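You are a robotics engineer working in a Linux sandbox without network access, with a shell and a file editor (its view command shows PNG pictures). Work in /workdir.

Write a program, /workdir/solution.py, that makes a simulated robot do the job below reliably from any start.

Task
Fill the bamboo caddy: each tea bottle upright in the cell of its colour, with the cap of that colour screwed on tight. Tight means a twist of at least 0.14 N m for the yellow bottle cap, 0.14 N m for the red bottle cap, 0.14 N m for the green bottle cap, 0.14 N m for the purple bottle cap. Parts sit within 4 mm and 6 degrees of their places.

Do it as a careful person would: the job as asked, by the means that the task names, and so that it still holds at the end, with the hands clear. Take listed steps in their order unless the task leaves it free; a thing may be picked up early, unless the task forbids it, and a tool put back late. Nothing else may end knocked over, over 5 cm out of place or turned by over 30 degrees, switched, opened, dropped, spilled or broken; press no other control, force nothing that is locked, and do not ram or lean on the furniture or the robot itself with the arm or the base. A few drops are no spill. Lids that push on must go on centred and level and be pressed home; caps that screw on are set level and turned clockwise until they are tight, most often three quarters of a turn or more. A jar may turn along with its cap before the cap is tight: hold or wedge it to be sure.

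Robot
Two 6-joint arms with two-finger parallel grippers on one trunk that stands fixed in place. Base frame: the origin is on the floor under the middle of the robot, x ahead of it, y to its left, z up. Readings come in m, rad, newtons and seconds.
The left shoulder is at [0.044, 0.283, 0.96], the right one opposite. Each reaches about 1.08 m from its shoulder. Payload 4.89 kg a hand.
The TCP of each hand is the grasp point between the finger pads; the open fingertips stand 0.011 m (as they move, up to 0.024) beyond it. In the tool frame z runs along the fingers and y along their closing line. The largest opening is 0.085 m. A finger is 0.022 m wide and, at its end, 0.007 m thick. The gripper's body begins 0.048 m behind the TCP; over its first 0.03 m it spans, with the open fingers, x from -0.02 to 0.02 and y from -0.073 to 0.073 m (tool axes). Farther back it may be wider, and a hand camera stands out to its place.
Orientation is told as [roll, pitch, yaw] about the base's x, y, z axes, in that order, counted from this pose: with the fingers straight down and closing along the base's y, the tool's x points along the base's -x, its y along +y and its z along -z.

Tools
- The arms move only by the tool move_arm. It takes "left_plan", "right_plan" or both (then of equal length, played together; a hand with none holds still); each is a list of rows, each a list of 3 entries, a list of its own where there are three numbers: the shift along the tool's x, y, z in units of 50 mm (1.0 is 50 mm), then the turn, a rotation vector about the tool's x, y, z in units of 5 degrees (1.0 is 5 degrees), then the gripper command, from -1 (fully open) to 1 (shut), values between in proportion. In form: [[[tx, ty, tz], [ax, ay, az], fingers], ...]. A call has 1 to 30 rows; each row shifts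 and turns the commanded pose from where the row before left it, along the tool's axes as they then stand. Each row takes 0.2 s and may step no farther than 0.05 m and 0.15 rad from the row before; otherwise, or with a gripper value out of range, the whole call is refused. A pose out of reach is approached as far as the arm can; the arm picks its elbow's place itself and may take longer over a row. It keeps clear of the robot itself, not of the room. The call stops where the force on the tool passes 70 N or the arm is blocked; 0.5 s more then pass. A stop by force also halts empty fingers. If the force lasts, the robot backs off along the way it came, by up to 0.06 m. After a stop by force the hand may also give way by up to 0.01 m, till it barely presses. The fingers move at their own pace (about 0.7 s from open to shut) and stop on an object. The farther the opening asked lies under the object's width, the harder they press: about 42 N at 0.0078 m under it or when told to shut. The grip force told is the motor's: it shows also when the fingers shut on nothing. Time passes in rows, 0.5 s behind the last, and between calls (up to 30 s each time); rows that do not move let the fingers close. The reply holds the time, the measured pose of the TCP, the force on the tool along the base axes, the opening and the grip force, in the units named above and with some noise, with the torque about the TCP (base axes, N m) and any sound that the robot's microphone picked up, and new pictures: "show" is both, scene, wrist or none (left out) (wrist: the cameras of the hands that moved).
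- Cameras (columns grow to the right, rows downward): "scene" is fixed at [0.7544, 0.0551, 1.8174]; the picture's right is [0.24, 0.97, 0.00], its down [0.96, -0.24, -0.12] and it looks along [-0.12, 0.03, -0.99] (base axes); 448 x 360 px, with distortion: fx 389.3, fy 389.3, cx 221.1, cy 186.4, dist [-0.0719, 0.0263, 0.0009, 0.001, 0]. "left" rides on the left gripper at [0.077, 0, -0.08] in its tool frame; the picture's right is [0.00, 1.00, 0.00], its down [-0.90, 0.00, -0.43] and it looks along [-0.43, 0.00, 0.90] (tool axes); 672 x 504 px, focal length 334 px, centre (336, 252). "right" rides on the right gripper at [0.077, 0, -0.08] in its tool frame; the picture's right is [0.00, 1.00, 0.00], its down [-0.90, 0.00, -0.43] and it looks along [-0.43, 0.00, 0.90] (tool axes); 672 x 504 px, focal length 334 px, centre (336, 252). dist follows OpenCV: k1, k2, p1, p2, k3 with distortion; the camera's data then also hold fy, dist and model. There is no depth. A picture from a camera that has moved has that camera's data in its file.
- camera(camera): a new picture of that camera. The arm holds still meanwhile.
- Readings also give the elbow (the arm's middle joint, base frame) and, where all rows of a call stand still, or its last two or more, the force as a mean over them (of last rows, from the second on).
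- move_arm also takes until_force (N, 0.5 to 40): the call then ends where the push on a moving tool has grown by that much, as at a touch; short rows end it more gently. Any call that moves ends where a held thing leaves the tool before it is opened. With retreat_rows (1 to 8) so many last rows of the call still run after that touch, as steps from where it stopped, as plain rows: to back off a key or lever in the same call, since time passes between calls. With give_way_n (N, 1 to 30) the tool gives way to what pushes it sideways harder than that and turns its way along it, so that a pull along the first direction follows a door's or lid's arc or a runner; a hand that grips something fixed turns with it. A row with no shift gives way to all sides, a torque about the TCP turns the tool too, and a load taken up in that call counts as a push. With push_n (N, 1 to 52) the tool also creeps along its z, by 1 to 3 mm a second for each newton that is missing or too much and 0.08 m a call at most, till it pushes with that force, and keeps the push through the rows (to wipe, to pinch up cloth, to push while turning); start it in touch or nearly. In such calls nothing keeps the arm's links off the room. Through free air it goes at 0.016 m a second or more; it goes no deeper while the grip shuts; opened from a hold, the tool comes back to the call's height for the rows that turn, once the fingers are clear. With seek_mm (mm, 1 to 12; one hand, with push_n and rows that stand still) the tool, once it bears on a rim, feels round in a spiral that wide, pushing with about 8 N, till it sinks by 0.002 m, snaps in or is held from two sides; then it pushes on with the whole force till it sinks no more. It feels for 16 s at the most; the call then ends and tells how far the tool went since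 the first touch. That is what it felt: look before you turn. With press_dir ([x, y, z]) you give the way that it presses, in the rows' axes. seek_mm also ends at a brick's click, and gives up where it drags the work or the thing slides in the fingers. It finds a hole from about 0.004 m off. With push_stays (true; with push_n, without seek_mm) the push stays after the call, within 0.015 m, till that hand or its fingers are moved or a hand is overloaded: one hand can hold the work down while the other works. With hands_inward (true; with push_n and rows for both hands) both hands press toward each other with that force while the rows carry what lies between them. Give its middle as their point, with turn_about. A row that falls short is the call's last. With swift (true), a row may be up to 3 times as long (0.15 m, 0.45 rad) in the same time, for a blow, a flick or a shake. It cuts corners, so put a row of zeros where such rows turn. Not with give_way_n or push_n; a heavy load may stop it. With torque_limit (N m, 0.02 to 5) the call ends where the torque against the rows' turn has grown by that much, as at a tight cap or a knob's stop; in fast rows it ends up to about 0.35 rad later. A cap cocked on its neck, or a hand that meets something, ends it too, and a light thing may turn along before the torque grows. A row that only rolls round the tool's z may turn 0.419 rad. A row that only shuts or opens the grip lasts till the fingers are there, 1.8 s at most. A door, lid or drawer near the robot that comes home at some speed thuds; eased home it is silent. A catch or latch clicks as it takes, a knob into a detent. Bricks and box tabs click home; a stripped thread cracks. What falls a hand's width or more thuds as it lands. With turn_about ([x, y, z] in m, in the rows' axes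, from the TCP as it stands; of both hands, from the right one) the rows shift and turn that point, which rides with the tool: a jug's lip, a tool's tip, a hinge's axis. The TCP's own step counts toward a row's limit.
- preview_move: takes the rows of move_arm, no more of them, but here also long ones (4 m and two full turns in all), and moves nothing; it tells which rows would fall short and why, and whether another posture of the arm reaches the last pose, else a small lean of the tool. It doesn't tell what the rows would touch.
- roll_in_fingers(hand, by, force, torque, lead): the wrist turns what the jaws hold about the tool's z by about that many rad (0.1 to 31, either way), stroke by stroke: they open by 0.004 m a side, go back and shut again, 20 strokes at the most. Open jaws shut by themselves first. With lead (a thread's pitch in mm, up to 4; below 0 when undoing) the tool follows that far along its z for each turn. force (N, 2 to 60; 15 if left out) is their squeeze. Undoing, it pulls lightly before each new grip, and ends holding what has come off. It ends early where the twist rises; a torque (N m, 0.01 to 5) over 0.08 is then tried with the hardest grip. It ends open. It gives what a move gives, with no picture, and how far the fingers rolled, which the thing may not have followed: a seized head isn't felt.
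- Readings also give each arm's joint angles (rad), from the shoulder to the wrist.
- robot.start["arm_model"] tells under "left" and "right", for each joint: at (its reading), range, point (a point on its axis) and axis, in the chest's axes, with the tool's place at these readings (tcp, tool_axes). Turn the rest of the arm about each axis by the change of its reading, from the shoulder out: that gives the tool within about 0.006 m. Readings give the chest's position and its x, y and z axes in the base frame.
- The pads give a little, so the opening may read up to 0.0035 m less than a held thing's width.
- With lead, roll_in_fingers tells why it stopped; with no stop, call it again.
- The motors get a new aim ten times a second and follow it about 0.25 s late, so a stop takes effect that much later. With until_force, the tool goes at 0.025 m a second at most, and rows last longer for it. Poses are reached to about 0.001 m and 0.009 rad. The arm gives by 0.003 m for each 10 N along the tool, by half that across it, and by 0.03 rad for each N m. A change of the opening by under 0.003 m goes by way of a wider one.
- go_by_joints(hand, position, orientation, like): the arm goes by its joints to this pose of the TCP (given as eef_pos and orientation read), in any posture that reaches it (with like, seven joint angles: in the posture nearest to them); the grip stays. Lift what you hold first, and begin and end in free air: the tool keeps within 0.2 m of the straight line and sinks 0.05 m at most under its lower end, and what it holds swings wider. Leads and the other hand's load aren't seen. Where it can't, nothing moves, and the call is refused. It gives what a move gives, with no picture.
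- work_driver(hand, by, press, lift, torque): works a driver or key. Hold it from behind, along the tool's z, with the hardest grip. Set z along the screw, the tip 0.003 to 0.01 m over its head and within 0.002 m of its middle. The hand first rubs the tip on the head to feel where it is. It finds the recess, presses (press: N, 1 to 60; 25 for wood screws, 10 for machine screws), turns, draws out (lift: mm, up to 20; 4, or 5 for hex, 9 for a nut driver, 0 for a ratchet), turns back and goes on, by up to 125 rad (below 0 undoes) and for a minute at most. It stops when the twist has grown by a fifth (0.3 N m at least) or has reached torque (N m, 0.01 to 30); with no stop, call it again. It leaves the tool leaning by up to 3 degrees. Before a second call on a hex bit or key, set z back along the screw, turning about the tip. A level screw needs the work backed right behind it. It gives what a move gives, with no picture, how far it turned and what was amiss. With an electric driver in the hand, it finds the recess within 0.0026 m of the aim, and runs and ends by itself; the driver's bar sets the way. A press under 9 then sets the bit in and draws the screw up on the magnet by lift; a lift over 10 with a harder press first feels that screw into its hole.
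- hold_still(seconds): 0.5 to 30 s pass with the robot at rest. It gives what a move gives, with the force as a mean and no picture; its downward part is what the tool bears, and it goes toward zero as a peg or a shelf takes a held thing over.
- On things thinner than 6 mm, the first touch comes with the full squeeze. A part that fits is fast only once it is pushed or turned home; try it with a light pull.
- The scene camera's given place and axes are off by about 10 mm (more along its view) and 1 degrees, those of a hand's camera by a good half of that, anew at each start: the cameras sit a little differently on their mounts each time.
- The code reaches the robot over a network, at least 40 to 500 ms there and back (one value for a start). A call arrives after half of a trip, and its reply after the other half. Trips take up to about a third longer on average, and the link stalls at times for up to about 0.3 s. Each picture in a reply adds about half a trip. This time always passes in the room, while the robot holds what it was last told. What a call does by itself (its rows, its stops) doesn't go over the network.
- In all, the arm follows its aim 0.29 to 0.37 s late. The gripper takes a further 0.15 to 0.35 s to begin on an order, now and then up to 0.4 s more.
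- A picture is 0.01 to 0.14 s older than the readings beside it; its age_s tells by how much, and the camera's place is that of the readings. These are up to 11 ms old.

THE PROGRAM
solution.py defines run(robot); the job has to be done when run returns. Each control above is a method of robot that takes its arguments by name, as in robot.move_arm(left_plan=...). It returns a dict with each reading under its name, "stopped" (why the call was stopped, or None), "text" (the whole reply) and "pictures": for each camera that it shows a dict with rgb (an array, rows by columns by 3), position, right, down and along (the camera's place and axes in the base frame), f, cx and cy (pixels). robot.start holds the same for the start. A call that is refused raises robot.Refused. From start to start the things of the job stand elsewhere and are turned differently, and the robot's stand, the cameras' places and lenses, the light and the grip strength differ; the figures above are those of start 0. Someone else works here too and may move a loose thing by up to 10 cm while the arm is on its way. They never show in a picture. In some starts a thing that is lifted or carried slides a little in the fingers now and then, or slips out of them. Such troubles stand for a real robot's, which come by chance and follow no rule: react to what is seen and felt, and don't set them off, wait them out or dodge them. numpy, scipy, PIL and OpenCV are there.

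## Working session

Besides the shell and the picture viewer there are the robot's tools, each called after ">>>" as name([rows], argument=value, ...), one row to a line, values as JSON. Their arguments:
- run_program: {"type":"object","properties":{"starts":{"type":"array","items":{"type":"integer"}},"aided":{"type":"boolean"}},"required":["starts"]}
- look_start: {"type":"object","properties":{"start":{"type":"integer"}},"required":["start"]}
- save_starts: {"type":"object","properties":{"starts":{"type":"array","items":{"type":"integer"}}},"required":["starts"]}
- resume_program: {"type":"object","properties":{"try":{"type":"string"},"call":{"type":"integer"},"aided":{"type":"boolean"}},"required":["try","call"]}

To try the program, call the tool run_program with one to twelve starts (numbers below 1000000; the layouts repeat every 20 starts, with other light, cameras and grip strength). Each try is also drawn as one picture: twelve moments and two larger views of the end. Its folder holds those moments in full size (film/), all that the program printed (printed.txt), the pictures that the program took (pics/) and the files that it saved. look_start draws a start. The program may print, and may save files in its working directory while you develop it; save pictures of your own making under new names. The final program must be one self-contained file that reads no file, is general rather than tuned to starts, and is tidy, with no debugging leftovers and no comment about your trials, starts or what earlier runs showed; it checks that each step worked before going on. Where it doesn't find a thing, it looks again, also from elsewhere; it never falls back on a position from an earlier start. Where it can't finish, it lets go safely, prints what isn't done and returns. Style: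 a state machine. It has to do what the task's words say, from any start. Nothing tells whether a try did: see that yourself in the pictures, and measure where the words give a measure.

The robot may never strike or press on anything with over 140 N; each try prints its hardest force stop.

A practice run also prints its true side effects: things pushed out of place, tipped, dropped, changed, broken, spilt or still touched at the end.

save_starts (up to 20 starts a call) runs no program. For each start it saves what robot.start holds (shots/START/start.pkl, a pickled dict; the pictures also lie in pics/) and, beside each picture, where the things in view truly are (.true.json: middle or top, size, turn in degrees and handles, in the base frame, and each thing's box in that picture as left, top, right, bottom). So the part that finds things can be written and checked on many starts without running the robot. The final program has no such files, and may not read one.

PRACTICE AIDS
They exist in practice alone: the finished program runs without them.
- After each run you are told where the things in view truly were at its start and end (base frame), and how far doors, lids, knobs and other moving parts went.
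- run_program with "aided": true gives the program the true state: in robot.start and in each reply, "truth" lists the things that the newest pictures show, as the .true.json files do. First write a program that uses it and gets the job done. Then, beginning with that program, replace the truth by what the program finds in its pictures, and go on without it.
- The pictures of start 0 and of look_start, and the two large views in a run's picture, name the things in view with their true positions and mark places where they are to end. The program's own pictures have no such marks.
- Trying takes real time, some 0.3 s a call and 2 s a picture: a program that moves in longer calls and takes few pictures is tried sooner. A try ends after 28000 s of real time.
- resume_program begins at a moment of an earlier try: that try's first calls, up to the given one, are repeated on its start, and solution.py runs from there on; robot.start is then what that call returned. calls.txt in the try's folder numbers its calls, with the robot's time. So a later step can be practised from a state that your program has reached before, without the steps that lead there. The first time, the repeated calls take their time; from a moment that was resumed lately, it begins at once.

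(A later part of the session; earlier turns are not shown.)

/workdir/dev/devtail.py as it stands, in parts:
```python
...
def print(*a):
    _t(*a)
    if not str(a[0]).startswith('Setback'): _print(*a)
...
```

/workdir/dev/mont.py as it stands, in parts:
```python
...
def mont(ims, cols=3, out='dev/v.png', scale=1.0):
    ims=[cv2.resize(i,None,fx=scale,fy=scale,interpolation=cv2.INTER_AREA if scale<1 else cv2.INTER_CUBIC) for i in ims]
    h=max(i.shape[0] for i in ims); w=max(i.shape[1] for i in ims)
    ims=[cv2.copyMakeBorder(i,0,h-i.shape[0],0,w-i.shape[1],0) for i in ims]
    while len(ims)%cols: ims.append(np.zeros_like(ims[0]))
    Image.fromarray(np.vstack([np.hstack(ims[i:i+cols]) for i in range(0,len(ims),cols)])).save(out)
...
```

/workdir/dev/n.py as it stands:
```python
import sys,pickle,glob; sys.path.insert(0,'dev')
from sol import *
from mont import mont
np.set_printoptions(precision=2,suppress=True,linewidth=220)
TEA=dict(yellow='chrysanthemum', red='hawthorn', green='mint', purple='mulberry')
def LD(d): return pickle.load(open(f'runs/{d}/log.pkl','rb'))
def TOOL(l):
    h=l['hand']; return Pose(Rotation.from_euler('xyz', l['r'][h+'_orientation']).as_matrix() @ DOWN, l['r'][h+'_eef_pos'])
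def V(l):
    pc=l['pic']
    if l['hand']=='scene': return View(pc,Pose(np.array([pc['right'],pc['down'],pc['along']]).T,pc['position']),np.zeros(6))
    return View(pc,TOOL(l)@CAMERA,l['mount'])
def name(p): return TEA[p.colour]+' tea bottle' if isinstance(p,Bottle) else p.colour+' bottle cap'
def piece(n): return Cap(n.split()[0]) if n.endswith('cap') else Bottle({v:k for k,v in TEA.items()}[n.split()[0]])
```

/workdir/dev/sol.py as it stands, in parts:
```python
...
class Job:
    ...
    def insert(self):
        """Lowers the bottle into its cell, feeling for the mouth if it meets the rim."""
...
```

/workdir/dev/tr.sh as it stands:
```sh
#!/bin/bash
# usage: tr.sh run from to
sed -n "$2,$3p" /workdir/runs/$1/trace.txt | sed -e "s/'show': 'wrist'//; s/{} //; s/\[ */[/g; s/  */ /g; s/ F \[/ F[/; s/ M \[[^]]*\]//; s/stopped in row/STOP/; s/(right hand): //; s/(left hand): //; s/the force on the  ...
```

View /workdir/dev/v.png

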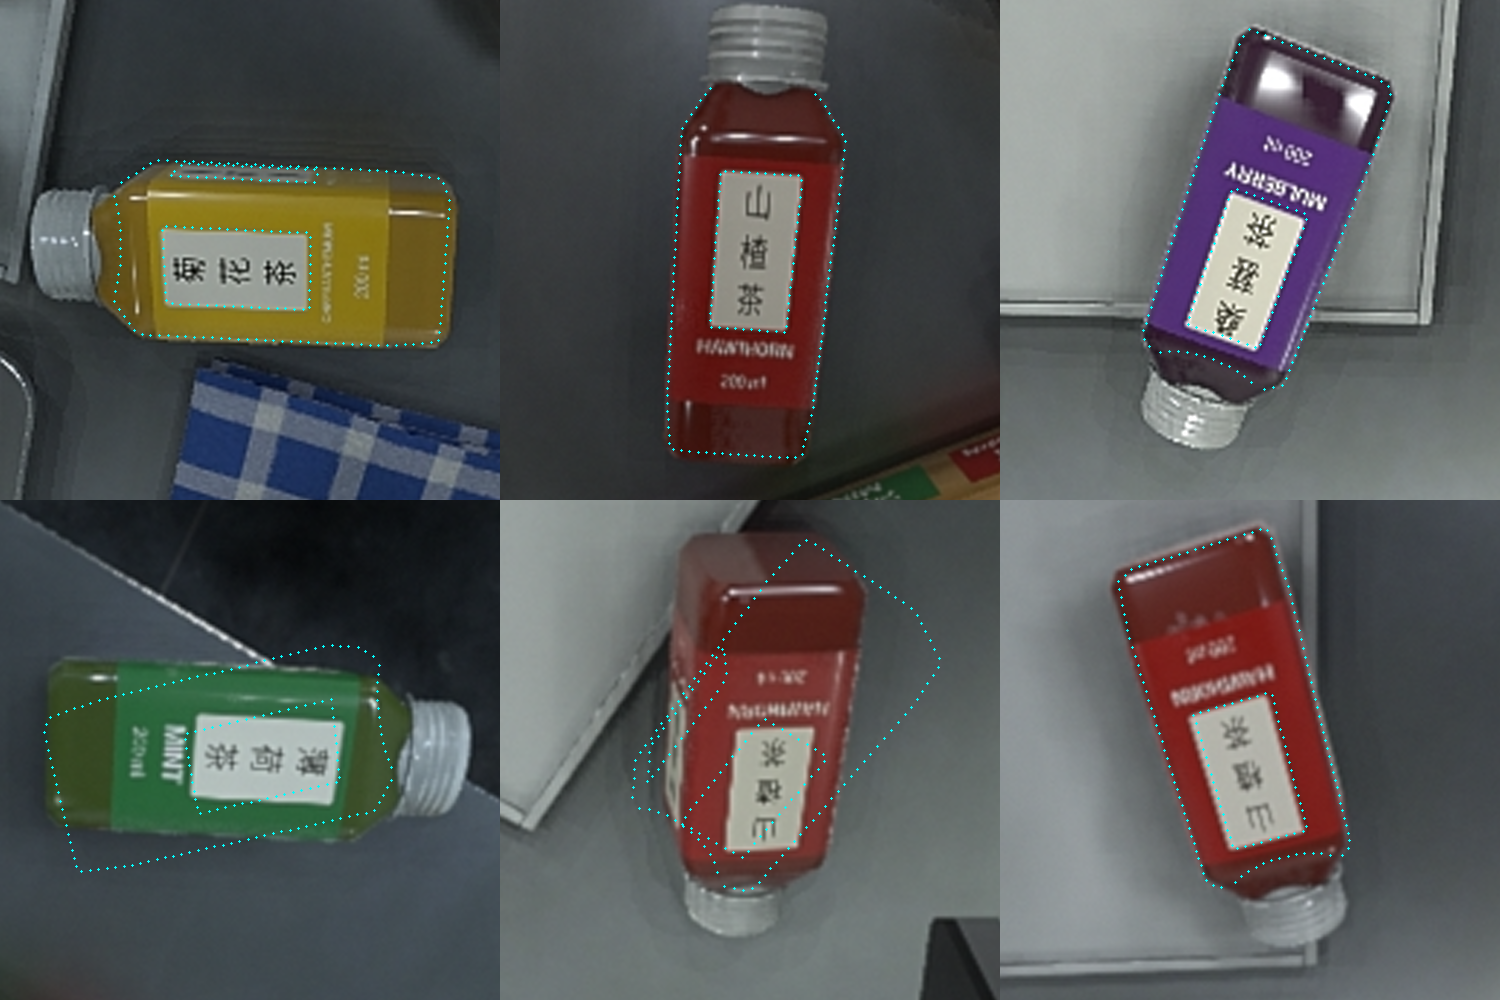

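```bash
cd /workdir && echo "PP=$PYTHONPATH"; cat dev/mont.py; python - <<'E'
import sys; sys.path.insert(0,'dev')
from n import *
L=LD('015_start97')
mont([L[i]['pic']['rgb'] for i in (0,45,47,48,50,52)],3)
E
```

```text
import sys, numpy as np, cv2
from PIL import Image
def mont(ims, cols=3, out='dev/v.png', scale=1.0):
    ims=[cv2.resize(i,None,fx=scale,fy=scale,interpolation=cv2.INTER_AREA if scale<1 else cv2.INTER_CUBIC) for i in ims]
    h=max(i.shape[0] for i in ims); w=max(i.shape[1] for i in ims)
    ims=[cv2.copyMakeBorder(i,0,h-i.shape[0],0,w-i.shape[1],0) for i in ims]
    while len(ims)%cols: ims.append(np.zeros_like(ims[0]))
    Image.fromarray(np.vstack([np.hstack(ims[i:i+cols]) for i in range(0,len(ims),cols)])).save(out)
if __name__=='__main__':
    mont([np.array(Image.open(f).convert('RGB')) for f in sys.argv[3:]],int(sys.argv[1]),scale=float(sys.argv[2]))
```

View /workdir/dev/v.png

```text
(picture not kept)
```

```bash
cd /workdir && W=200 dev/tr.sh 015_start98 229 398
```

```text
== locate purple bottle left
 298.2 l n15 [0.6323, 0.4313, 1.0142] [0.004, -0.001, 0.258] F[-0.7, -0.2, 0.9] w 0.0654 
  (pic 47)
 find purple bottle 0.95 at [0.6046 0.4232 0.8311] tilt 91.0 brg 150 err [1.6 0.2 -2.9] true tilt 88 yaw -74.0
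 302.4 l n8 [0.616, 0.501, 0.9898] [-0.454, 0.002, 0.255] F[0.8, -0.9, 1.1] w 0.0654 
  (pic 48)
 306.2 l n11 [0.6532, 0.3604, 0.9897] [0.452, -0.002, 0.26] F[-0.8, -0.3, -1.0] w 0.0654 
  (pic 49)
 tri purple bottle 0.84 at [0.6035 0.4232 0.8341] tilt 88.9 brg 150 err [0.5 0.2 0.1] true tilt 88 yaw -74.0
== grasp purple bottle left
 311.2 l n8 [0.6027, 0.4229, 0.9761] [0.0, -0.002, -0.529] F[-1.3, 0.6, 0.2] w 0.0654 
 315.9 l n18 {, 'until_force': 6} [0.6035, 0.4223, 0.8935] [0.0, -0.002, -0.527] F[0.5, 0.0, 0.1] w 0.0654 
  (pic 50)
 fit purple bottle 0.9 at [0.6049 0.4222 0.8326] tilt 89.9 brg 150 err [1.9 -0.8 -1.4] true tilt 88 yaw -74.0
 317.7 l n1 [0.6043, 0.4219, 0.8916] [0.0, -0.002, -0.527] F[0.4, -0.5, -0.4] w 0.0654 
 320.9 l n10 {'until_force': 6} [0.6047, 0.4226, 0.8435] [0.0, -0.002, -0.527] F[0.0, -0.5, 0.3] w 0.0654 
 323.5 l n1 [0.6047, 0.4226, 0.8438] [0.002, -0.002, -0.527] F[-1.0, -0.1, 0.8] w 0.0481 
 326.8 l n11 [0.6056, 0.4221, 1.0315] [0.002, 0.0, -0.527] F[0.3, -0.9, -1.5] w 0.0481 
  (pic 51)
 grip True [-0.063 -0.0005 0.0117] [-0.3 -87.7 0. ] at [0.6047 0.4223 1.0224] tilt 87.7 brg 150 err [0.7 -0.7 0.4] true tilt 88 yaw -44.0
== deliver purple bottle left
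== set_down purple bottle left
 332.7 l n14 [0.512, 0.0882, 1.03] [0.003, -0.04, 0.785] F[0.3, 0.2, -2.7] w 0.0481 
  (pic 52)
 grip True [-0.0628 -0.0003 0.0117] [-0.1 -87.5 0. ] at [0.5116 0.0875 1.021 ] tilt 89.8 brg -135 err [0.6 0.5 0. ] true tilt 90 yaw -35.0
 339.4 l n30 {'until_force': 4} [0.5128, 0.0875, 0.9067] [0.002, -0.04, 0.785] F[-0.4, 0.1, -1.6] w 0.0481 STOP 27  changed by as much as was asked; the 
!! SETBACK the hand did not find bare table
Setback in set_down: the hand did not find bare table
== recover purple bottle left
 342.4 l n9 [0.5124, 0.088, 1.0295] [0.003, -0.04, 0.785] F[0.5, 0.3, -2.1] w 0.0481 
== deliver purple bottle left
== set_down purple bottle left
 348.3 l n20 [0.4966, 0.2394, 1.028] [0.0, -0.04, -1.564] F[0.6, 0.9, -2.0] w 0.0481 
  (pic 53)
 grip True [-0.0629 -0.0002 0.0116] [-0. -87.6 0. ] at [0.4964 0.2401 1.0191] tilt 89.9 brg 90 err [-0.6 0.1 0.1] true tilt 90 yaw -172.0
 355.9 l n30 {'until_force': 4} [0.4956, 0.2382, 0.8785] [0.0, -0.04, -1.562] F[0.5, 1.3, -2.1] w 0.0481 
 358.4 l n7 {'until_force': 4} [0.4964, 0.2388, 0.8446] [0.0, -0.04, -1.562] F[-0.5, -0.3, -1.7] w 0.0481 
 360.5 l n8 {'until_force': 4} [0.4951, 0.2391, 0.8335] [-0.002, -0.04, -1.562] F[-0.3, 0.3, -2.0] w 0.0481 STOP 6  changed by as much as was asked; the c
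 362.2 l n1 [0.4959, 0.2388, 0.8336] [0.0, -0.04, -1.562] F[-0.2, -0.4, 0.0] w 0.065 
 365.4 l n10 [0.4958, 0.2396, 0.9899] [0.0, -0.04, -1.562] F[-0.6, 0.1, 0.5] w 0.065 
  (pic 54)
== locate purple bottle left
 369.4 l n13 [0.5233, 0.2378, 1.0111] [-0.007, 0.0, -0.108] F[-0.2, -0.2, -0.6] w 0.065 
  (pic 55)
 find green bottle 0.67 at [0.5457 0.0373 0.8676] tilt 2.6 err [0.7 3.3 3.6] true tilt 0 yaw 100.0
 find purple bottle 0.79 at [0.4978 0.2393 0.8252] tilt 91.6 brg 90 err [1.8 -0.7 1.2] true tilt 90 yaw 90.0
 376.2 l n8 [0.5365, 0.3082, 0.9896] [-0.453, -0.002, -0.11] F[0.3, 0.1, -0.3] w 0.065 
  (pic 56)
 379.9 l n11 [0.521, 0.1628, 0.9896] [0.45, -0.003, -0.106] F[0.0, 0.5, 0.4] w 0.065 
  (pic 57)
 tri purple bottle 0.76 at [0.4978 0.2398 0.8241] tilt 90.4 brg 89 err [1.8 -0.2 0.1] true tilt 90 yaw 90.0
== grasp purple bottle left
 385.6 l n13 [0.4978, 0.2602, 0.9753] [-0.004, -0.005, -1.587] F[0.5, 0.0, -0.1] w 0.065 
 390.7 l n20 {, 'until_force': 6} [0.4977, 0.2591, 0.8843] [-0.004, -0.003, -1.585] F[-0.8, -1.0, 0.5] w 0.065 
  (pic 58)
 fit purple bottle 0.81 at [0.4953 0.2389 0.8233] tilt 90.3 brg 90 err [-0.7 -1.1 -0.7] true tilt 90 yaw 90.0
 392.5 l n1 [0.4948, 0.2585, 0.8825] [-0.002, 0.005, -1.567] F[0.1, 0.1, -0.4] w 0.065 
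 395.7 l n10 {'until_force': 6} [0.4945, 0.2585, 0.834] [-0.002, 0.005, -1.567] F[0.8, -0.1, -0.3] w 0.065 
 398.3 l n1 [0.4949, 0.2585, 0.8344] [0.002, 0.003, -1.567] F[-1.1, 0.2, 0.6] w 0.0478 
 401.9 l n12 [0.4941, 0.2603, 1.0423] [0.0, 0.002, -1.567] F[0.5, 0.2, -2.0] w 0.0478 
  (pic 59)
 grip True [-0.083 0.0008 0.01 ] [0.9 -90.1 0. ] at [0.4943 0.2413 1.0321] tilt 90.0 brg 91 err [0.3 -0.7 0.1] true tilt 90 yaw 54.0
== deliver purple bottle left
== set_down purple bottle left
 411.0 l n30 [0.5031, -0.0729, 1.043] [0.002, 0.007, 1.964] F[0.3, -0.7, -2.4] w 0.0478 
 412.4 l n1 [0.5031, -0.0731, 1.0434] [0.002, 0.007, 1.965] F[-0.1, -0.5, -2.3] w 0.0478 
  (pic 60)
 grip True [-0.0832 0.0002 0.0172] [0.3 -85.6 0. ] at [0.4957 -0.0553 1.031 ] tilt 85.2 brg -67 err [-0.3 -0.3 -0. ] true tilt 86 yaw 112.0
 420.7 l n30 {'until_force': 4} [0.5051, -0.075, 0.8962] [0.002, -0.061, 1.964] F[1.0, 0.2, -2.5] w 0.0478 
 423.9 l n10 {'until_force': 4} [0.5044, -0.0748, 0.8468] [-0.002, -0.077, 1.964] F[-0.2, -1.1, -2.3] w 0.0478 
 426.0 l n9 {'until_force': 4} [0.5046, -0.0746, 0.8387] [-0.002, -0.077, 1.964] F[-0.1, -0.4, -2.2] w 0.0478 STOP 5  changed by as much as was asked; the c
 427.7 l n1 [0.5046, -0.0746, 0.8388] [-0.002, -0.077, 1.964] F[0.9, 0.3, 0.0] w 0.0653 
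 430.9 l n10 [0.5039, -0.075, 0.9904] [-0.002, -0.077, 1.964] F[0.1, 0.6, -0.2] w 0.0653 
  (pic 61)
== locate purple bottle left
 436.0 l n18 [0.449, 0.4203, 1.1301] [0.0, 0.003, 0.0] F[-0.2, -0.5, 0.0] w 0.0653 
 440.6 r n15 [0.5226, -0.0423, 1.0119] [0.002, -0.002, 0.456] F[-0.6, 0.6, 0.4] w 0.0664 
  (pic 62)
 find green bottle 0.81 at [0.5445 0.0326 0.8683] tilt 0.6 err [-0.5 -1.4 4.3] true tilt 0 yaw 100.0
 find yellow cap 0.82 at [0.5368 -0.1332 0.8156] tilt 0.2 err [1.8 -1.2 -3.4] true tilt 5 yaw 0.0
 find red cap 1.0 at [0.6121 -0.2272 0.8154] tilt 0.2 err [1.1 -1.2 -1.6] true tilt 0 yaw -89.0
 find green cap 1.0 at [0.6103 -0.1506 0.8157] tilt 0.2 err [1.3 -0.6 -1.3] true tilt 0 yaw -89.0
 find purple cap 0.97 at [0.549 -0.2441 0.8169] tilt 0.8 err [1. -2.1 -1.1] true tilt 5 yaw -108.0
 find purple bottle 0.86 at [0.4994 -0.0518 0.8246] tilt 91.3 brg -64 err [1.4 1.2 0.6] true tilt 90 yaw -65.0
 447.4 r n8 [0.4968, 0.0267, 0.9899] [-0.45, -0.003, 0.455] F[1.1, -0.7, 0.0] w 0.0664 
  (pic 63)
 451.1 r n11 [0.5609, -0.1026, 0.9907] [0.447, -0.005, 0.459] F[-0.4, 0.2, 0.0] w 0.0664 
  (pic 64)
 tri purple bottle 0.85 at [0.4992 -0.0519 0.8242] tilt 90.9 brg -64 err [1.2 1.1 0.2] true tilt 90 yaw -65.0
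== grasp purple bottle right
 457.2 r n14 [0.4994, -0.0515, 0.9754] [0.0, 0.003, 2.024] F[-0.3, -0.3, -0.4] w 0.0664 
 462.4 r n20 {, 'until_force': 6} [0.4988, -0.0515, 0.8834] [0.002, 0.003, 2.024] F[-0.4, -0.6, 0.2] w 0.0664 
  (pic 65)
 fit purple bottle 0.87 at [0.4967 -0.0513 0.8227] tilt 90.9 brg -65 err [-1.3 1.7 -1.3] true tilt 90 yaw -65.0
 464.1 r n1 [0.4966, -0.0512, 0.8827] [0.002, 0.003, 2.007] F[0.5, -0.5, -0.3] w 0.066 
 467.2 r n10 {'until_force': 6} [0.4975, -0.0504, 0.8336] [0.002, 0.003, 2.007] F[0.4, -0.1, -0.4] w 0.0664 
 469.8 r n1 [0.4975, -0.0507, 0.8338] [0.0, 0.002, 2.007] F[-0.1, 0.4, 2.0] w 0.048 
 473.3 r n12 [0.4977, -0.0511, 1.0316] [-0.001, -0.002, 2.007] F[-0.5, 0.0, -2.1] w 0.048 
  (pic 66)
 grip True [-0.0632 0.0002 0.0172] [-0. -88. 0.] at [0.4978 -0.0518 1.0166] tilt 88.1 brg -65 err [-1.2 1.2 -0.4] true tilt 88 yaw 117.0
== deliver purple bottle right
== set_down purple bottle right
 476.2 r n3 [0.4956, -0.0562, 1.0351] [-0.004, -0.035, 1.964] F[0.6, 0.3, -2.6] w 0.048 
  (pic 67)
 grip True [-0.0631 0.0003 0.0172] [0. -87.9 0. ] at [0.4955 -0.0566 1.0202] tilt 89.9 brg -67 err [-1.5 0.4 0.2] true tilt 90 yaw 172.0
 483.7 r n30 {'until_force': 4} [0.4963, -0.0564, 0.8857] [-0.004, -0.035, 1.964] F[0.0, -0.3, -2.1] w 0.048 
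 486.3 r n7 {'until_force': 4} [0.4964, -0.0561, 0.857] [-0.004, -0.035, 1.964] F[-0.1, 0.5, -1.6] w 0.048 STOP 7  changed by as much as was asked; the 
!! SETBACK the hand did not find bare table
Setback in set_down: the hand did not find bare table
== recover purple bottle right
 489.8 r n12 [0.4973, -0.0573, 1.035] [-0.004, -0.035, 1.964] F[0.0, 0.0, -2.7] w 0.048 
== deliver purple bottle right
== set_down purple bottle right
 494.3 r n13 [0.6877, -0.0882, 1.0336] [0.005, -0.031, 0.793] F[-0.6, -1.0, -2.4] w 0.048 
  (pic 68)
 grip True [-0.0624 0.0004 0.0302] [-0.1 -84.4 0. ] at [0.6869 -0.0882 1.0097] tilt 86.2 brg -135 err [-0.1 0.8 -0.3] true tilt 86 yaw 41.0
 501.9 r n30 {'until_force': 4} [0.6875, -0.088, 0.8835] [0.005, -0.085, 0.784] F[-0.3, 0.4, -2.2] w 0.048 
 504.0 r n5 {'until_force': 4} [0.6876, -0.0878, 0.8576] [0.002, -0.096, 0.783] F[1.0, 0.2, -2.8] w 0.048 
 505.9 r n8 {'until_force': 4} [0.6874, -0.0885, 0.8516] [0.002, -0.096, 0.783] F[0.1, 0.2, -1.6] w 0.048 STOP 5  changed by as much as was asked; the 
 507.7 r n1 [0.6872, -0.0893, 0.8518] [0.002, -0.098, 0.783] F[-0.1, 0.0, 1.0] w 0.065 
 510.8 r n10 [0.6882, -0.0888, 0.9903] [0.002, -0.098, 0.783] F[-0.5, 0.3, 0.4] w 0.065 
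  (pic 69)
== locate purple bottle right
 513.6 r n6 [0.7142, -0.0793, 1.0101] [-0.002, 0.0, 0.299] F[-0.1, -0.1, 0.4] w 0.065 
  (pic 70)
 find green bottle 0.18 at [0.5859 0.0261 0.87 ] tilt 3.1 err [40.9 -7.9 6. ] true tilt 0 yaw 100.0
 find yellow cap 0.47 at [1.1173 -0.3779 0.8147] tilt 0.1 err [581.3 -244.9 -4.3] true tilt 5 yaw 0.0
 find red cap 0.46 at [0.6109 -0.2263 0.8152] tilt 0.4 err [-0.1 -0.3 -1.8] true tilt 0 yaw -89.0
 find green cap 0.72 at [0.6081 -0.151 0.8152] tilt 0.7 err [-0.9 -1. -1.8] true tilt 0 yaw -89.0
 find purple cap 0.31 at [0.6675 -0.1036 0.8148] tilt 0.6 err [119.5 139.4 -3.2] true tilt 5 yaw -108.0
 find purple bottle 0.91 at [0.6877 -0.0889 0.8256] tilt 89.9 brg -134 err [0.7 1.1 -0.4] true tilt 88 yaw 45.0
 520.4 r n8 [0.6967, -0.0096, 0.9907] [-0.452, 0.0, 0.304] F[-0.5, -0.1, -0.7] w 0.065 
  (pic 71)
 524.1 r n11 [0.7379, -0.1496, 0.9903] [0.447, 0.004, 0.299] F[-0.4, 0.2, -0.2] w 0.065 
  (pic 72)
 tri purple bottle 0.81 at [0.6869 -0.0895 0.8265] tilt 88.1 brg -135 err [-0.1 0.5 0.5] true tilt 88 yaw 45.0
== grasp purple bottle right
 528.9 r n8 [0.686, -0.0896, 0.9747] [0.005, -0.002, 0.787] F[0.2, -0.6, 0.6] w 0.065 
 533.9 r n19 {, 'until_force': 6} [0.6869, -0.0904, 0.8888] [0.005, -0.002, 0.785] F[0.1, -0.6, -0.4] w 0.065 
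  (pic 73)
 fit purple bottle 0.9 at [0.6881 -0.0879 0.8244] tilt 89.3 brg -135 err [1.1 2.1 -1.6] true tilt 88 yaw 45.0
 535.8 r n2 [0.6875, -0.0882, 0.8847] [0.005, -0.002, 0.787] F[-0.4, -0.5, 0.3] w 0.065 
 539.0 r n10 {'until_force': 6} [0.687, -0.0871, 0.8344] [0.005, -0.002, 0.787] F[-1.3, 0.4, -0.5] w 0.065 
 541.6 r n1 [0.6871, -0.0871, 0.8348] [0.005, 0.0, 0.787] F[0.0, 0.2, -0.5] w 0.0481 
 545.1 r n12 [0.6876, -0.0866, 1.0302] [0.003, 0.0, 0.785] F[0.1, -0.5, -0.7] w 0.0481 
  (pic 74)
 grip True [-0.0629 0.0003 0.011 ] [-0.2 -88.1 0. ] at [0.6865 -0.087 1.0213] tilt 88.1 brg -135 err [0.5 1. 0.3] true tilt 88 yaw 46.0
== deliver purple bottle right
== set_down purple bottle right
 551.7 r n22 [0.4954, 0.2389, 1.0274] [0.0, -0.037, -1.566] F[-0.2, 0.6, -2.4] w 0.0481 
  (pic 75)
 grip True [-0.0628 0.0003 0.011 ] [-0.1 -87.9 0. ] at [0.4958 0.2397 1.0186] tilt 90.1 brg 90 err [0.8 -0.3 -0.4] true tilt 90 yaw 30.0
 559.2 r n30 {'until_force': 4} [0.4955, 0.2401, 0.8776] [0.0, -0.037, -1.566] F[-0.3, -0.4, -2.5] w 0.0481 
 561.7 r n7 {'until_force': 4} [0.4952, 0.2394, 0.8422] [0.0, -0.037, -1.566] F[-0.4, -0.5, -1.8] w 0.0481 
 563.9 r n8 {'until_force': 4} [0.4954, 0.2399, 0.8332] [0.0, -0.037, -1.566] F[-0.9, -0.4, -1.0] w 0.0481 STOP 6  changed by as much as was asked; the 
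 565.6 r n1 [0.4954, 0.24, 0.8333] [0.0, -0.037, -1.566] F[0.2, -0.2, 0.7] w 0.0652 
 568.8 r n10 [0.4956, 0.2402, 0.9898] [0.0, -0.037, -1.566] F[0.1, 0.8, 1.0] w 0.0652 
  (pic 76)
== locate purple bottle right
 574.3 r n20 [0.4468, -0.4199, 1.131] [0.003, -0.005, -0.005] F[0.0, 0.2, -0.6] w 0.0652 
 577.4 l n10 [0.5236, 0.2389, 1.0112] [-0.003, 0.004, -0.101] F[0.1, 0.0, 0.2] w 0.0653 
  (pic 77)
 find green bottle 0.65 at [0.5451 0.0378 0.8677] tilt 2.5 err [0.1 3.8 3.7] true tilt 0 yaw 100.0
 find purple bottle 0.8 at [0.4966 0.2411 0.8254] tilt 91.6 brg 90 err [1.6 0.1 1.4] true tilt 90 yaw 90.0
 584.1 l n8 [0.5347, 0.3093, 0.9897] [-0.45, 0.001, -0.103] F[0.1, 0.3, 0.7] w 0.0653 
  (pic 78)
 587.8 l n11 [0.5191, 0.1647, 0.9899] [0.45, -0.002, -0.105] F[-0.3, -0.1, -0.2] w 0.0653 
  (pic 79)
 tri purple bottle 0.81 at [0.4967 0.2412 0.8238] tilt 90.7 brg 89 err [1.7 0.2 -0.2] true tilt 90 yaw 90.0
== grasp purple bottle left
```

```bash
cd /workdir && grep -n "^==\|^!!" runs/015_start96/trace.txt | grep "cap\|!!" | cut -c1-100 | head -70
```

```text
142:!! SETBACK the red bottle slipped out
267:== locate green cap right
274:== grasp green cap right
288:== recover green cap right
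291:== choose green cap right
292:== locate red cap right
299:== grasp red cap right
315:== recover red cap right
318:== choose red cap right
319:== locate yellow cap right
327:== grasp yellow cap left
338:== deliver yellow cap left
339:== seat yellow cap left
349:== screw yellow cap left
368:== choose yellow cap left
369:== locate purple cap left
376:== grasp purple cap right
386:== deliver purple cap right
387:== seat purple cap right
396:== screw purple cap right
411:!! SETBACK the fingers did not close on the purple cap
413:== recover purple cap right
416:== choose purple cap right
417:== locate red cap right
429:!! SETBACK the red cap is not where it was
431:== recover red cap left
434:== choose red cap left
435:== locate green cap left
447:== grasp green cap right
457:== deliver green cap right
458:== set_down green cap right
468:== locate green cap right
475:== grasp green cap left
486:== deliver green cap left
487:== seat green cap left
497:== screw green cap left
517:== choose green cap left
518:== locate purple cap left
527:!! SETBACK the purple cap is not where it was
529:== recover purple cap left
532:== choose purple cap left
533:== search red cap left
553:!! SETBACK the red cap was not found
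555:== recover red cap right
558:== choose red cap right
559:== search purple cap right
580:!! SETBACK the purple cap was not found
582:== recover purple cap right
585:== choose purple cap right
586:== search red cap right
609:!! SETBACK the red cap was not found
611:== recover red cap right
614:== choose red cap right
615:== search purple cap right
619:== locate purple cap right
628:!! SETBACK the purple cap is not where it was
630:== recover purple cap left
633:== choose purple cap left
634:== search red cap left
654:!! SETBACK the red cap was not found
656:== recover red cap right
659:== choose red cap right
660:== search purple cap right
681:!! SETBACK the purple cap was not found
683:== recover purple cap right
686:== choose purple cap right
687:== search red cap right
710:!! SETBACK the red cap was not found
712:== recover red cap right
715:== choose red cap right
```

```bash
cd /workdir && sed -n 369,430p runs/015_start96/trace.txt | sed -e "s/'show': 'wrist'//; s/{} //; s/\[ */[/g; s/  */ /g" | cut -c1-230; sed -n 518,528p runs/015_start96/trace.txt | cut -c1-200
```

```text
== locate purple cap left
 461.3 l n12 [0.4515, 0.4211, 1.1301] [0.006, 0.002, -0.007] F [0.3, -0.8, -0.2] M [-0.01, 0.0, -0.02] w 0.0579 
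 465.4 r n13 [0.5975, -0.1515, 1.0006] [-0.005, 0.004, 0.235] F [0.9, 0.1, -0.3] M [0.01, -0.02, -0.01] w 0.0662 
 picture 66
 find red cap 0.43 at [0.7383 0.1957 0.8236] tilt 89.9 brg 166 err [27.3 431.7 802.6] true tilt 90 yaw -106.0
 find green cap 0.75 at [0.5611 -0.0463 0.8145] tilt 0.5 err [0.1 -0.3 -0.5] true tilt 19 yaw 110.0
 find purple cap 1.0 at [0.5701 -0.1576 0.8157] tilt 0.4 err [0.1 0.4 -1.3] true tilt 0 yaw 67.0
== grasp purple cap right
 468.6 r n4 [0.5704, -0.1577, 0.9746] [0.002, 0.005, 0.262] F [0.1, -0.5, 0.3] M [-0.01, 0.02, 0.01] w 0.0584 
 474.4 r n25 {, 'until_force': 6} [0.5692, -0.1576, 0.8589] [0.002, 0.005, 0.262] F [-0.2, -0.2, 0.1] M [0.03, -0.03, 0.01] w 0.0584 
 picture 67
 fit purple cap 0.99 at [0.5699 -0.158 0.8171] tilt 0.3 err [-0.1 0. 0.1] true tilt 0 yaw 67.0
 476.6 r n5 {'until_force': 6} [0.5695, -0.1582, 0.8345] [0.002, 0.005, 0.262] F [0.7, 1.2, -0.1] M [-0.06, 0.04, 0.03] w 0.0584 
 478.7 r n1 [0.5695, -0.1582, 0.8344] [0.002, 0.005, 0.262] F [0.6, 0.0, 0.2] M [-0.01, 0.02, 0.01] w 0.0408 
 481.6 r n10 [0.5699, -0.158, 0.9903] [0.002, 0.005, 0.262] F [0.0, 0.0, 0.5] M [-0.01, 0.01, 0.03] w 0.0408 
 picture 68
 grip True [-0.001 -0.0003 0.0263] [0.2 -0. 0. ] at [0.5709 -0.158 0.973 ] tilt 0.4 err [-0.1 -0. 0. ] true tilt 0 yaw 67.0
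== deliver purple cap right
== seat purple cap right
 485.0 r n11 [0.7184, 0.0019, 1.0206] [-0.005, 0.0, 1.197] F [-0.4, -0.3, 0.0] M [0.01, -0.02, 0.02] w 0.0421 
 picture 69
 fit purple bottle 0.81 at [0.7185 0.0031 0.874 ] tilt 0.1 err [0.5 0.1 -0. ] true tilt 0 yaw -85.0
 grip False [-0.001 -0.0003 0.0263] [0.2 -0. 0. ] at [0.7192 0.0027 1.0033] tilt 0.1 err [-0.8 -0.3 -43.7] true tilt 12 yaw 128.0
 487.5 r n5 [0.7174, 0.0018, 0.9741] [-0.005, 0.0, 1.197] F [0.1, 0.7, -1.3] M [0.0, 0.0, -0.01] w 0.0421 
 picture 70
 grip False [-0.001 -0.0003 0.0263] [0.2 -0. 0. ] at [0.7182 0.0026 0.9568] tilt 0.1 err [-0.8 0.6 -44.2] true tilt 12 yaw 128.0
 490.5 r n9 {'until_force': 4} [0.7172, 0.0018, 0.9569] [-0.005, 0.0, 1.197] F [0.4, 0.4, 1.1] M [0.01, 0.01, -0.03] w 0.0421 stopped in row 8 (right hand): the force on the tool changed by as much as was asked; the 
== screw purple cap right
 495.1 r n11 {'push_n': 5, 'torque_limit': 0.08} [0.7182, 0.0019, 0.9554] [0.0, 0.005, -2.398] F [1.6, 0.1, 6.2] M [0.0, -0.04, 0.07] w 0.0432 
 498.0 r n1 [0.718, 0.0021, 0.9567] [0.003, 0.004, -2.412] F [0.2, 0.4, -0.3] M [0.0, 0.0, 0.02] w 0.0561 
 501.9 r n15 [0.7174, 0.0022, 0.9552] [0.002, 0.0, -3.077] F [-0.4, 0.6, 1.7] M [-0.01, 0.0, 0.03] w 0.0561 
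 504.2 r n1 [0.7175, 0.0021, 0.9551] [0.002, -0.002, -3.079] F [0.4, -0.9, 0.2] M [0.02, -0.02, -0.04] w 0.0431 
 509.1 r n16 {'push_n': 5, 'torque_limit': 0.08} [0.7171, 0.0022, 0.9551] [0.002, 0.004, -2.199] F [-0.6, -0.9, 3.1] M [0.02, 0.0, 0.01] w 0.0431 
 510.4 r n2 {'push_n': 5, 'torque_limit': 0.08} [0.7174, 0.0028, 0.955] [-0.002, 0.005, -2.404] F [-1.0, 0.5, 5.0] M [0.05, 0.0, -0.04] w 0.0431 
 512.4 r n1 [0.7177, 0.0026, 0.9549] [-0.002, 0.007, -2.407] F [0.3, 0.3, -0.2] M [-0.01, -0.01, 0.04] w 0.0564 
 516.2 r n15 [0.7173, 0.0027, 0.9539] [0.002, 0.0, -3.075] F [0.4, 0.1, 0.4] M [0.03, 0.01, -0.01] w 0.0564 
 518.3 r n1 [0.7174, 0.0024, 0.9541] [0.002, 0.0, -3.077] F [0.0, -0.7, -0.8] M [-0.01, 0.01, -0.02] w 0.0428 
 527.6 r n30 {'push_n': 5, 'torque_limit': 0.08} [0.718, 0.0018, 0.9542] [0.002, -0.002, -0.618] F [2.1, -1.0, 5.0] M [-0.01, -0.01, 0.0] w 0.0428 
 531.7 r n14 {'push_n': 5, 'torque_limit': 0.08} [0.7177, 0.0029, 0.9541] [0.004, 0.002, -2.405] F [-1.7, 0.2, 3.9] M [0.01, -0.01, -0.02] w 0.0428 
 533.4 r n1 [0.7177, 0.0029, 0.9519] [0.004, 0.002, -2.396] F [0.0, 0.0, -0.5] M [0.0, 0.03, -0.01] w 0.0563 
 537.3 r n15 [0.7176, 0.0021, 0.9532] [0.0, -0.002, -3.084] F [-0.5, 0.3, 0.1] M [0.0, -0.05, 0.02] w 0.0563 
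 538.7 r n1 [0.7176, 0.0023, 0.9534] [0.0, 0.0, -3.084] F [0.4, 0.0, 0.2] M [-0.01, -0.01, -0.01] w 0.034 
!! SETBACK the fingers did not close on the purple cap
Setback in screw: the fingers did not close on the purple cap
== recover purple cap right
 540.2 r n1 [0.7176, 0.0023, 0.9535] [0.0, 0.0, -3.084] F [0.4, 0.9, 0.6] M [0.0, 0.01, -0.01] w 0.0511 
 541.7 r n3 [0.7183, 0.0026, 0.9893] [0.0, -0.002, -3.084] F [-0.2, 0.6, -0.2] M [0.03, 0.01, -0.01] w 0.0511 
== choose purple cap right
== locate red cap right
 548.4 r n27 [0.4479, -0.4198, 1.1294] [-0.003, -0.005, 0.0] F [1.1, -0.5, 0.6] M [0.02, 0.0, 0.0] w 0.0511 
 552.9 l n16 [0.5877, 0.0125, 0.9944] [0.0, 0.005, -0.461] F [-0.7, 0.0, 0.3] M [-0.02, 0.02, 0.02] w 0.0661 
 picture 71
 find green cap 0.91 at [0.5625 -0.0461 0.8139] tilt 0.4 err [1.5 -0.1 -1.1] true tilt 19 yaw 110.0
 find purple cap 0.4 at [0.6463 0.0206 0.9402] tilt 0.8 err [-68.7 17.6 -18.8] true tilt 90 yaw -23.0
 find red cap 0.37 at [0.6431 0.1074 0.9381] tilt 0.9 err [-67.9 343.4 917.1] true tilt 90 yaw -106.0
 557.1 l n9 [0.5787, 0.031, 1.0636] [-0.004, 0.0, 0.445] F [-0.1, -0.2, -0.8] M [-0.03, -0.04, -0.03] w 0.0661 
 picture 72
 find green cap 0.95 at [0.5625 -0.0449 0.8142] tilt 0.6 err [1.5 1.1 -0.8] true tilt 19 yaw 110.0
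 find purple cap 0.46 at [0.8543 0.033 0.8231] tilt 89.2 brg 94 err [139.3 30. -135.9] true tilt 90 yaw -23.0
 find red cap 0.47 at [0.6714 0.1207 0.899 ] tilt 0.1 err [-39.6 356.7 878. ] true tilt 90 yaw -106.0
!! SETBACK the red cap is not where it was
Setback in locate: the red cap is not where it was
== locate purple cap left
 696.2 l n8 {'show': 'wrist'} [0.737, -0.0062, 1.1259] [0.007, -0.03, -0.4] F [-0.4, 0.0, 0.5] M [0.02, 0.0, -0.02] w 0.0657 
      picture 86
      find red cap 0.34 at [0.729  0.1547 0.8231] tilt 89.9 brg 89 err [ 18.  390.7 802.1] true tilt 90 yaw -106.0
      find purple cap 0.52 at [ 0.6986 -0.0041  0.8233] tilt 91.0 brg 3 err [-527.4 -261.1  814.3] true tilt 180 yaw -23.0
 699.5 l n9 {'show': 'wrist'} [0.7077, 0.0187, 1.1938] [-0.073, -0.061, 0.499] F [-0.3, 0.6, 0.2] M [0.0, 0.02, -0.01] w 0.0657 
      picture 87
      find red cap 0.38 at [0.6866 0.1362 0.8541] tilt 0.2 err [-24.4 372.2 833.1] true tilt 90 yaw -106.0
      find purple cap 0.42 at [ 0.7023 -0.0014  0.8232] tilt 90.9 brg 0 err [-523.7 -258.4  814.2] true tilt 180 yaw -23.0
!! SETBACK the purple cap is not where it was
Setback in locate: the purple cap is not where it was
```

```bash
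cd /workdir && python - <<'E'
import sys; sys.path.insert(0,'dev')
from n import *
L=LD('015_start96')
for i in (67,68,69,70,71): print(i, L[i]['all']['purple bottle cap'])
mont([L[i]['pic']['rgb'] for i in (68,69,70,71)],2)
E
```

```text
67 {'name': 'purple bottle cap', 'centre': [0.57, -0.158, 0.817], 'size': [0.041, 0.041, 0.018], 'yaw': 67.0, 'tilt': 0, 'foot_top_z': [0.808, 0.825]}
68 {'name': 'purple bottle cap', 'centre': [0.571, -0.158, 0.973], 'size': [0.041, 0.041, 0.018], 'yaw': 67.0, 'tilt': 0, 'foot_top_z': [0.964, 0.982]}
69 {'name': 'purple bottle cap', 'centre': [0.72, 0.003, 1.047], 'size': [0.041, 0.041, 0.018], 'yaw': 128.0, 'tilt': 12, 'foot_top_z': [1.033, 1.061]}
70 {'name': 'purple bottle cap', 'centre': [0.719, 0.002, 1.001], 'size': [0.041, 0.041, 0.018], 'yaw': 128.0, 'tilt': 12, 'foot_top_z': [0.986, 1.015]}
71 {'name': 'purple bottle cap', 'centre': [0.715, 0.003, 0.959], 'size': [0.041, 0.041, 0.018], 'yaw': -23.0, 'tilt': 90, 'foot_top_z': [0.93, 0.987]}
```

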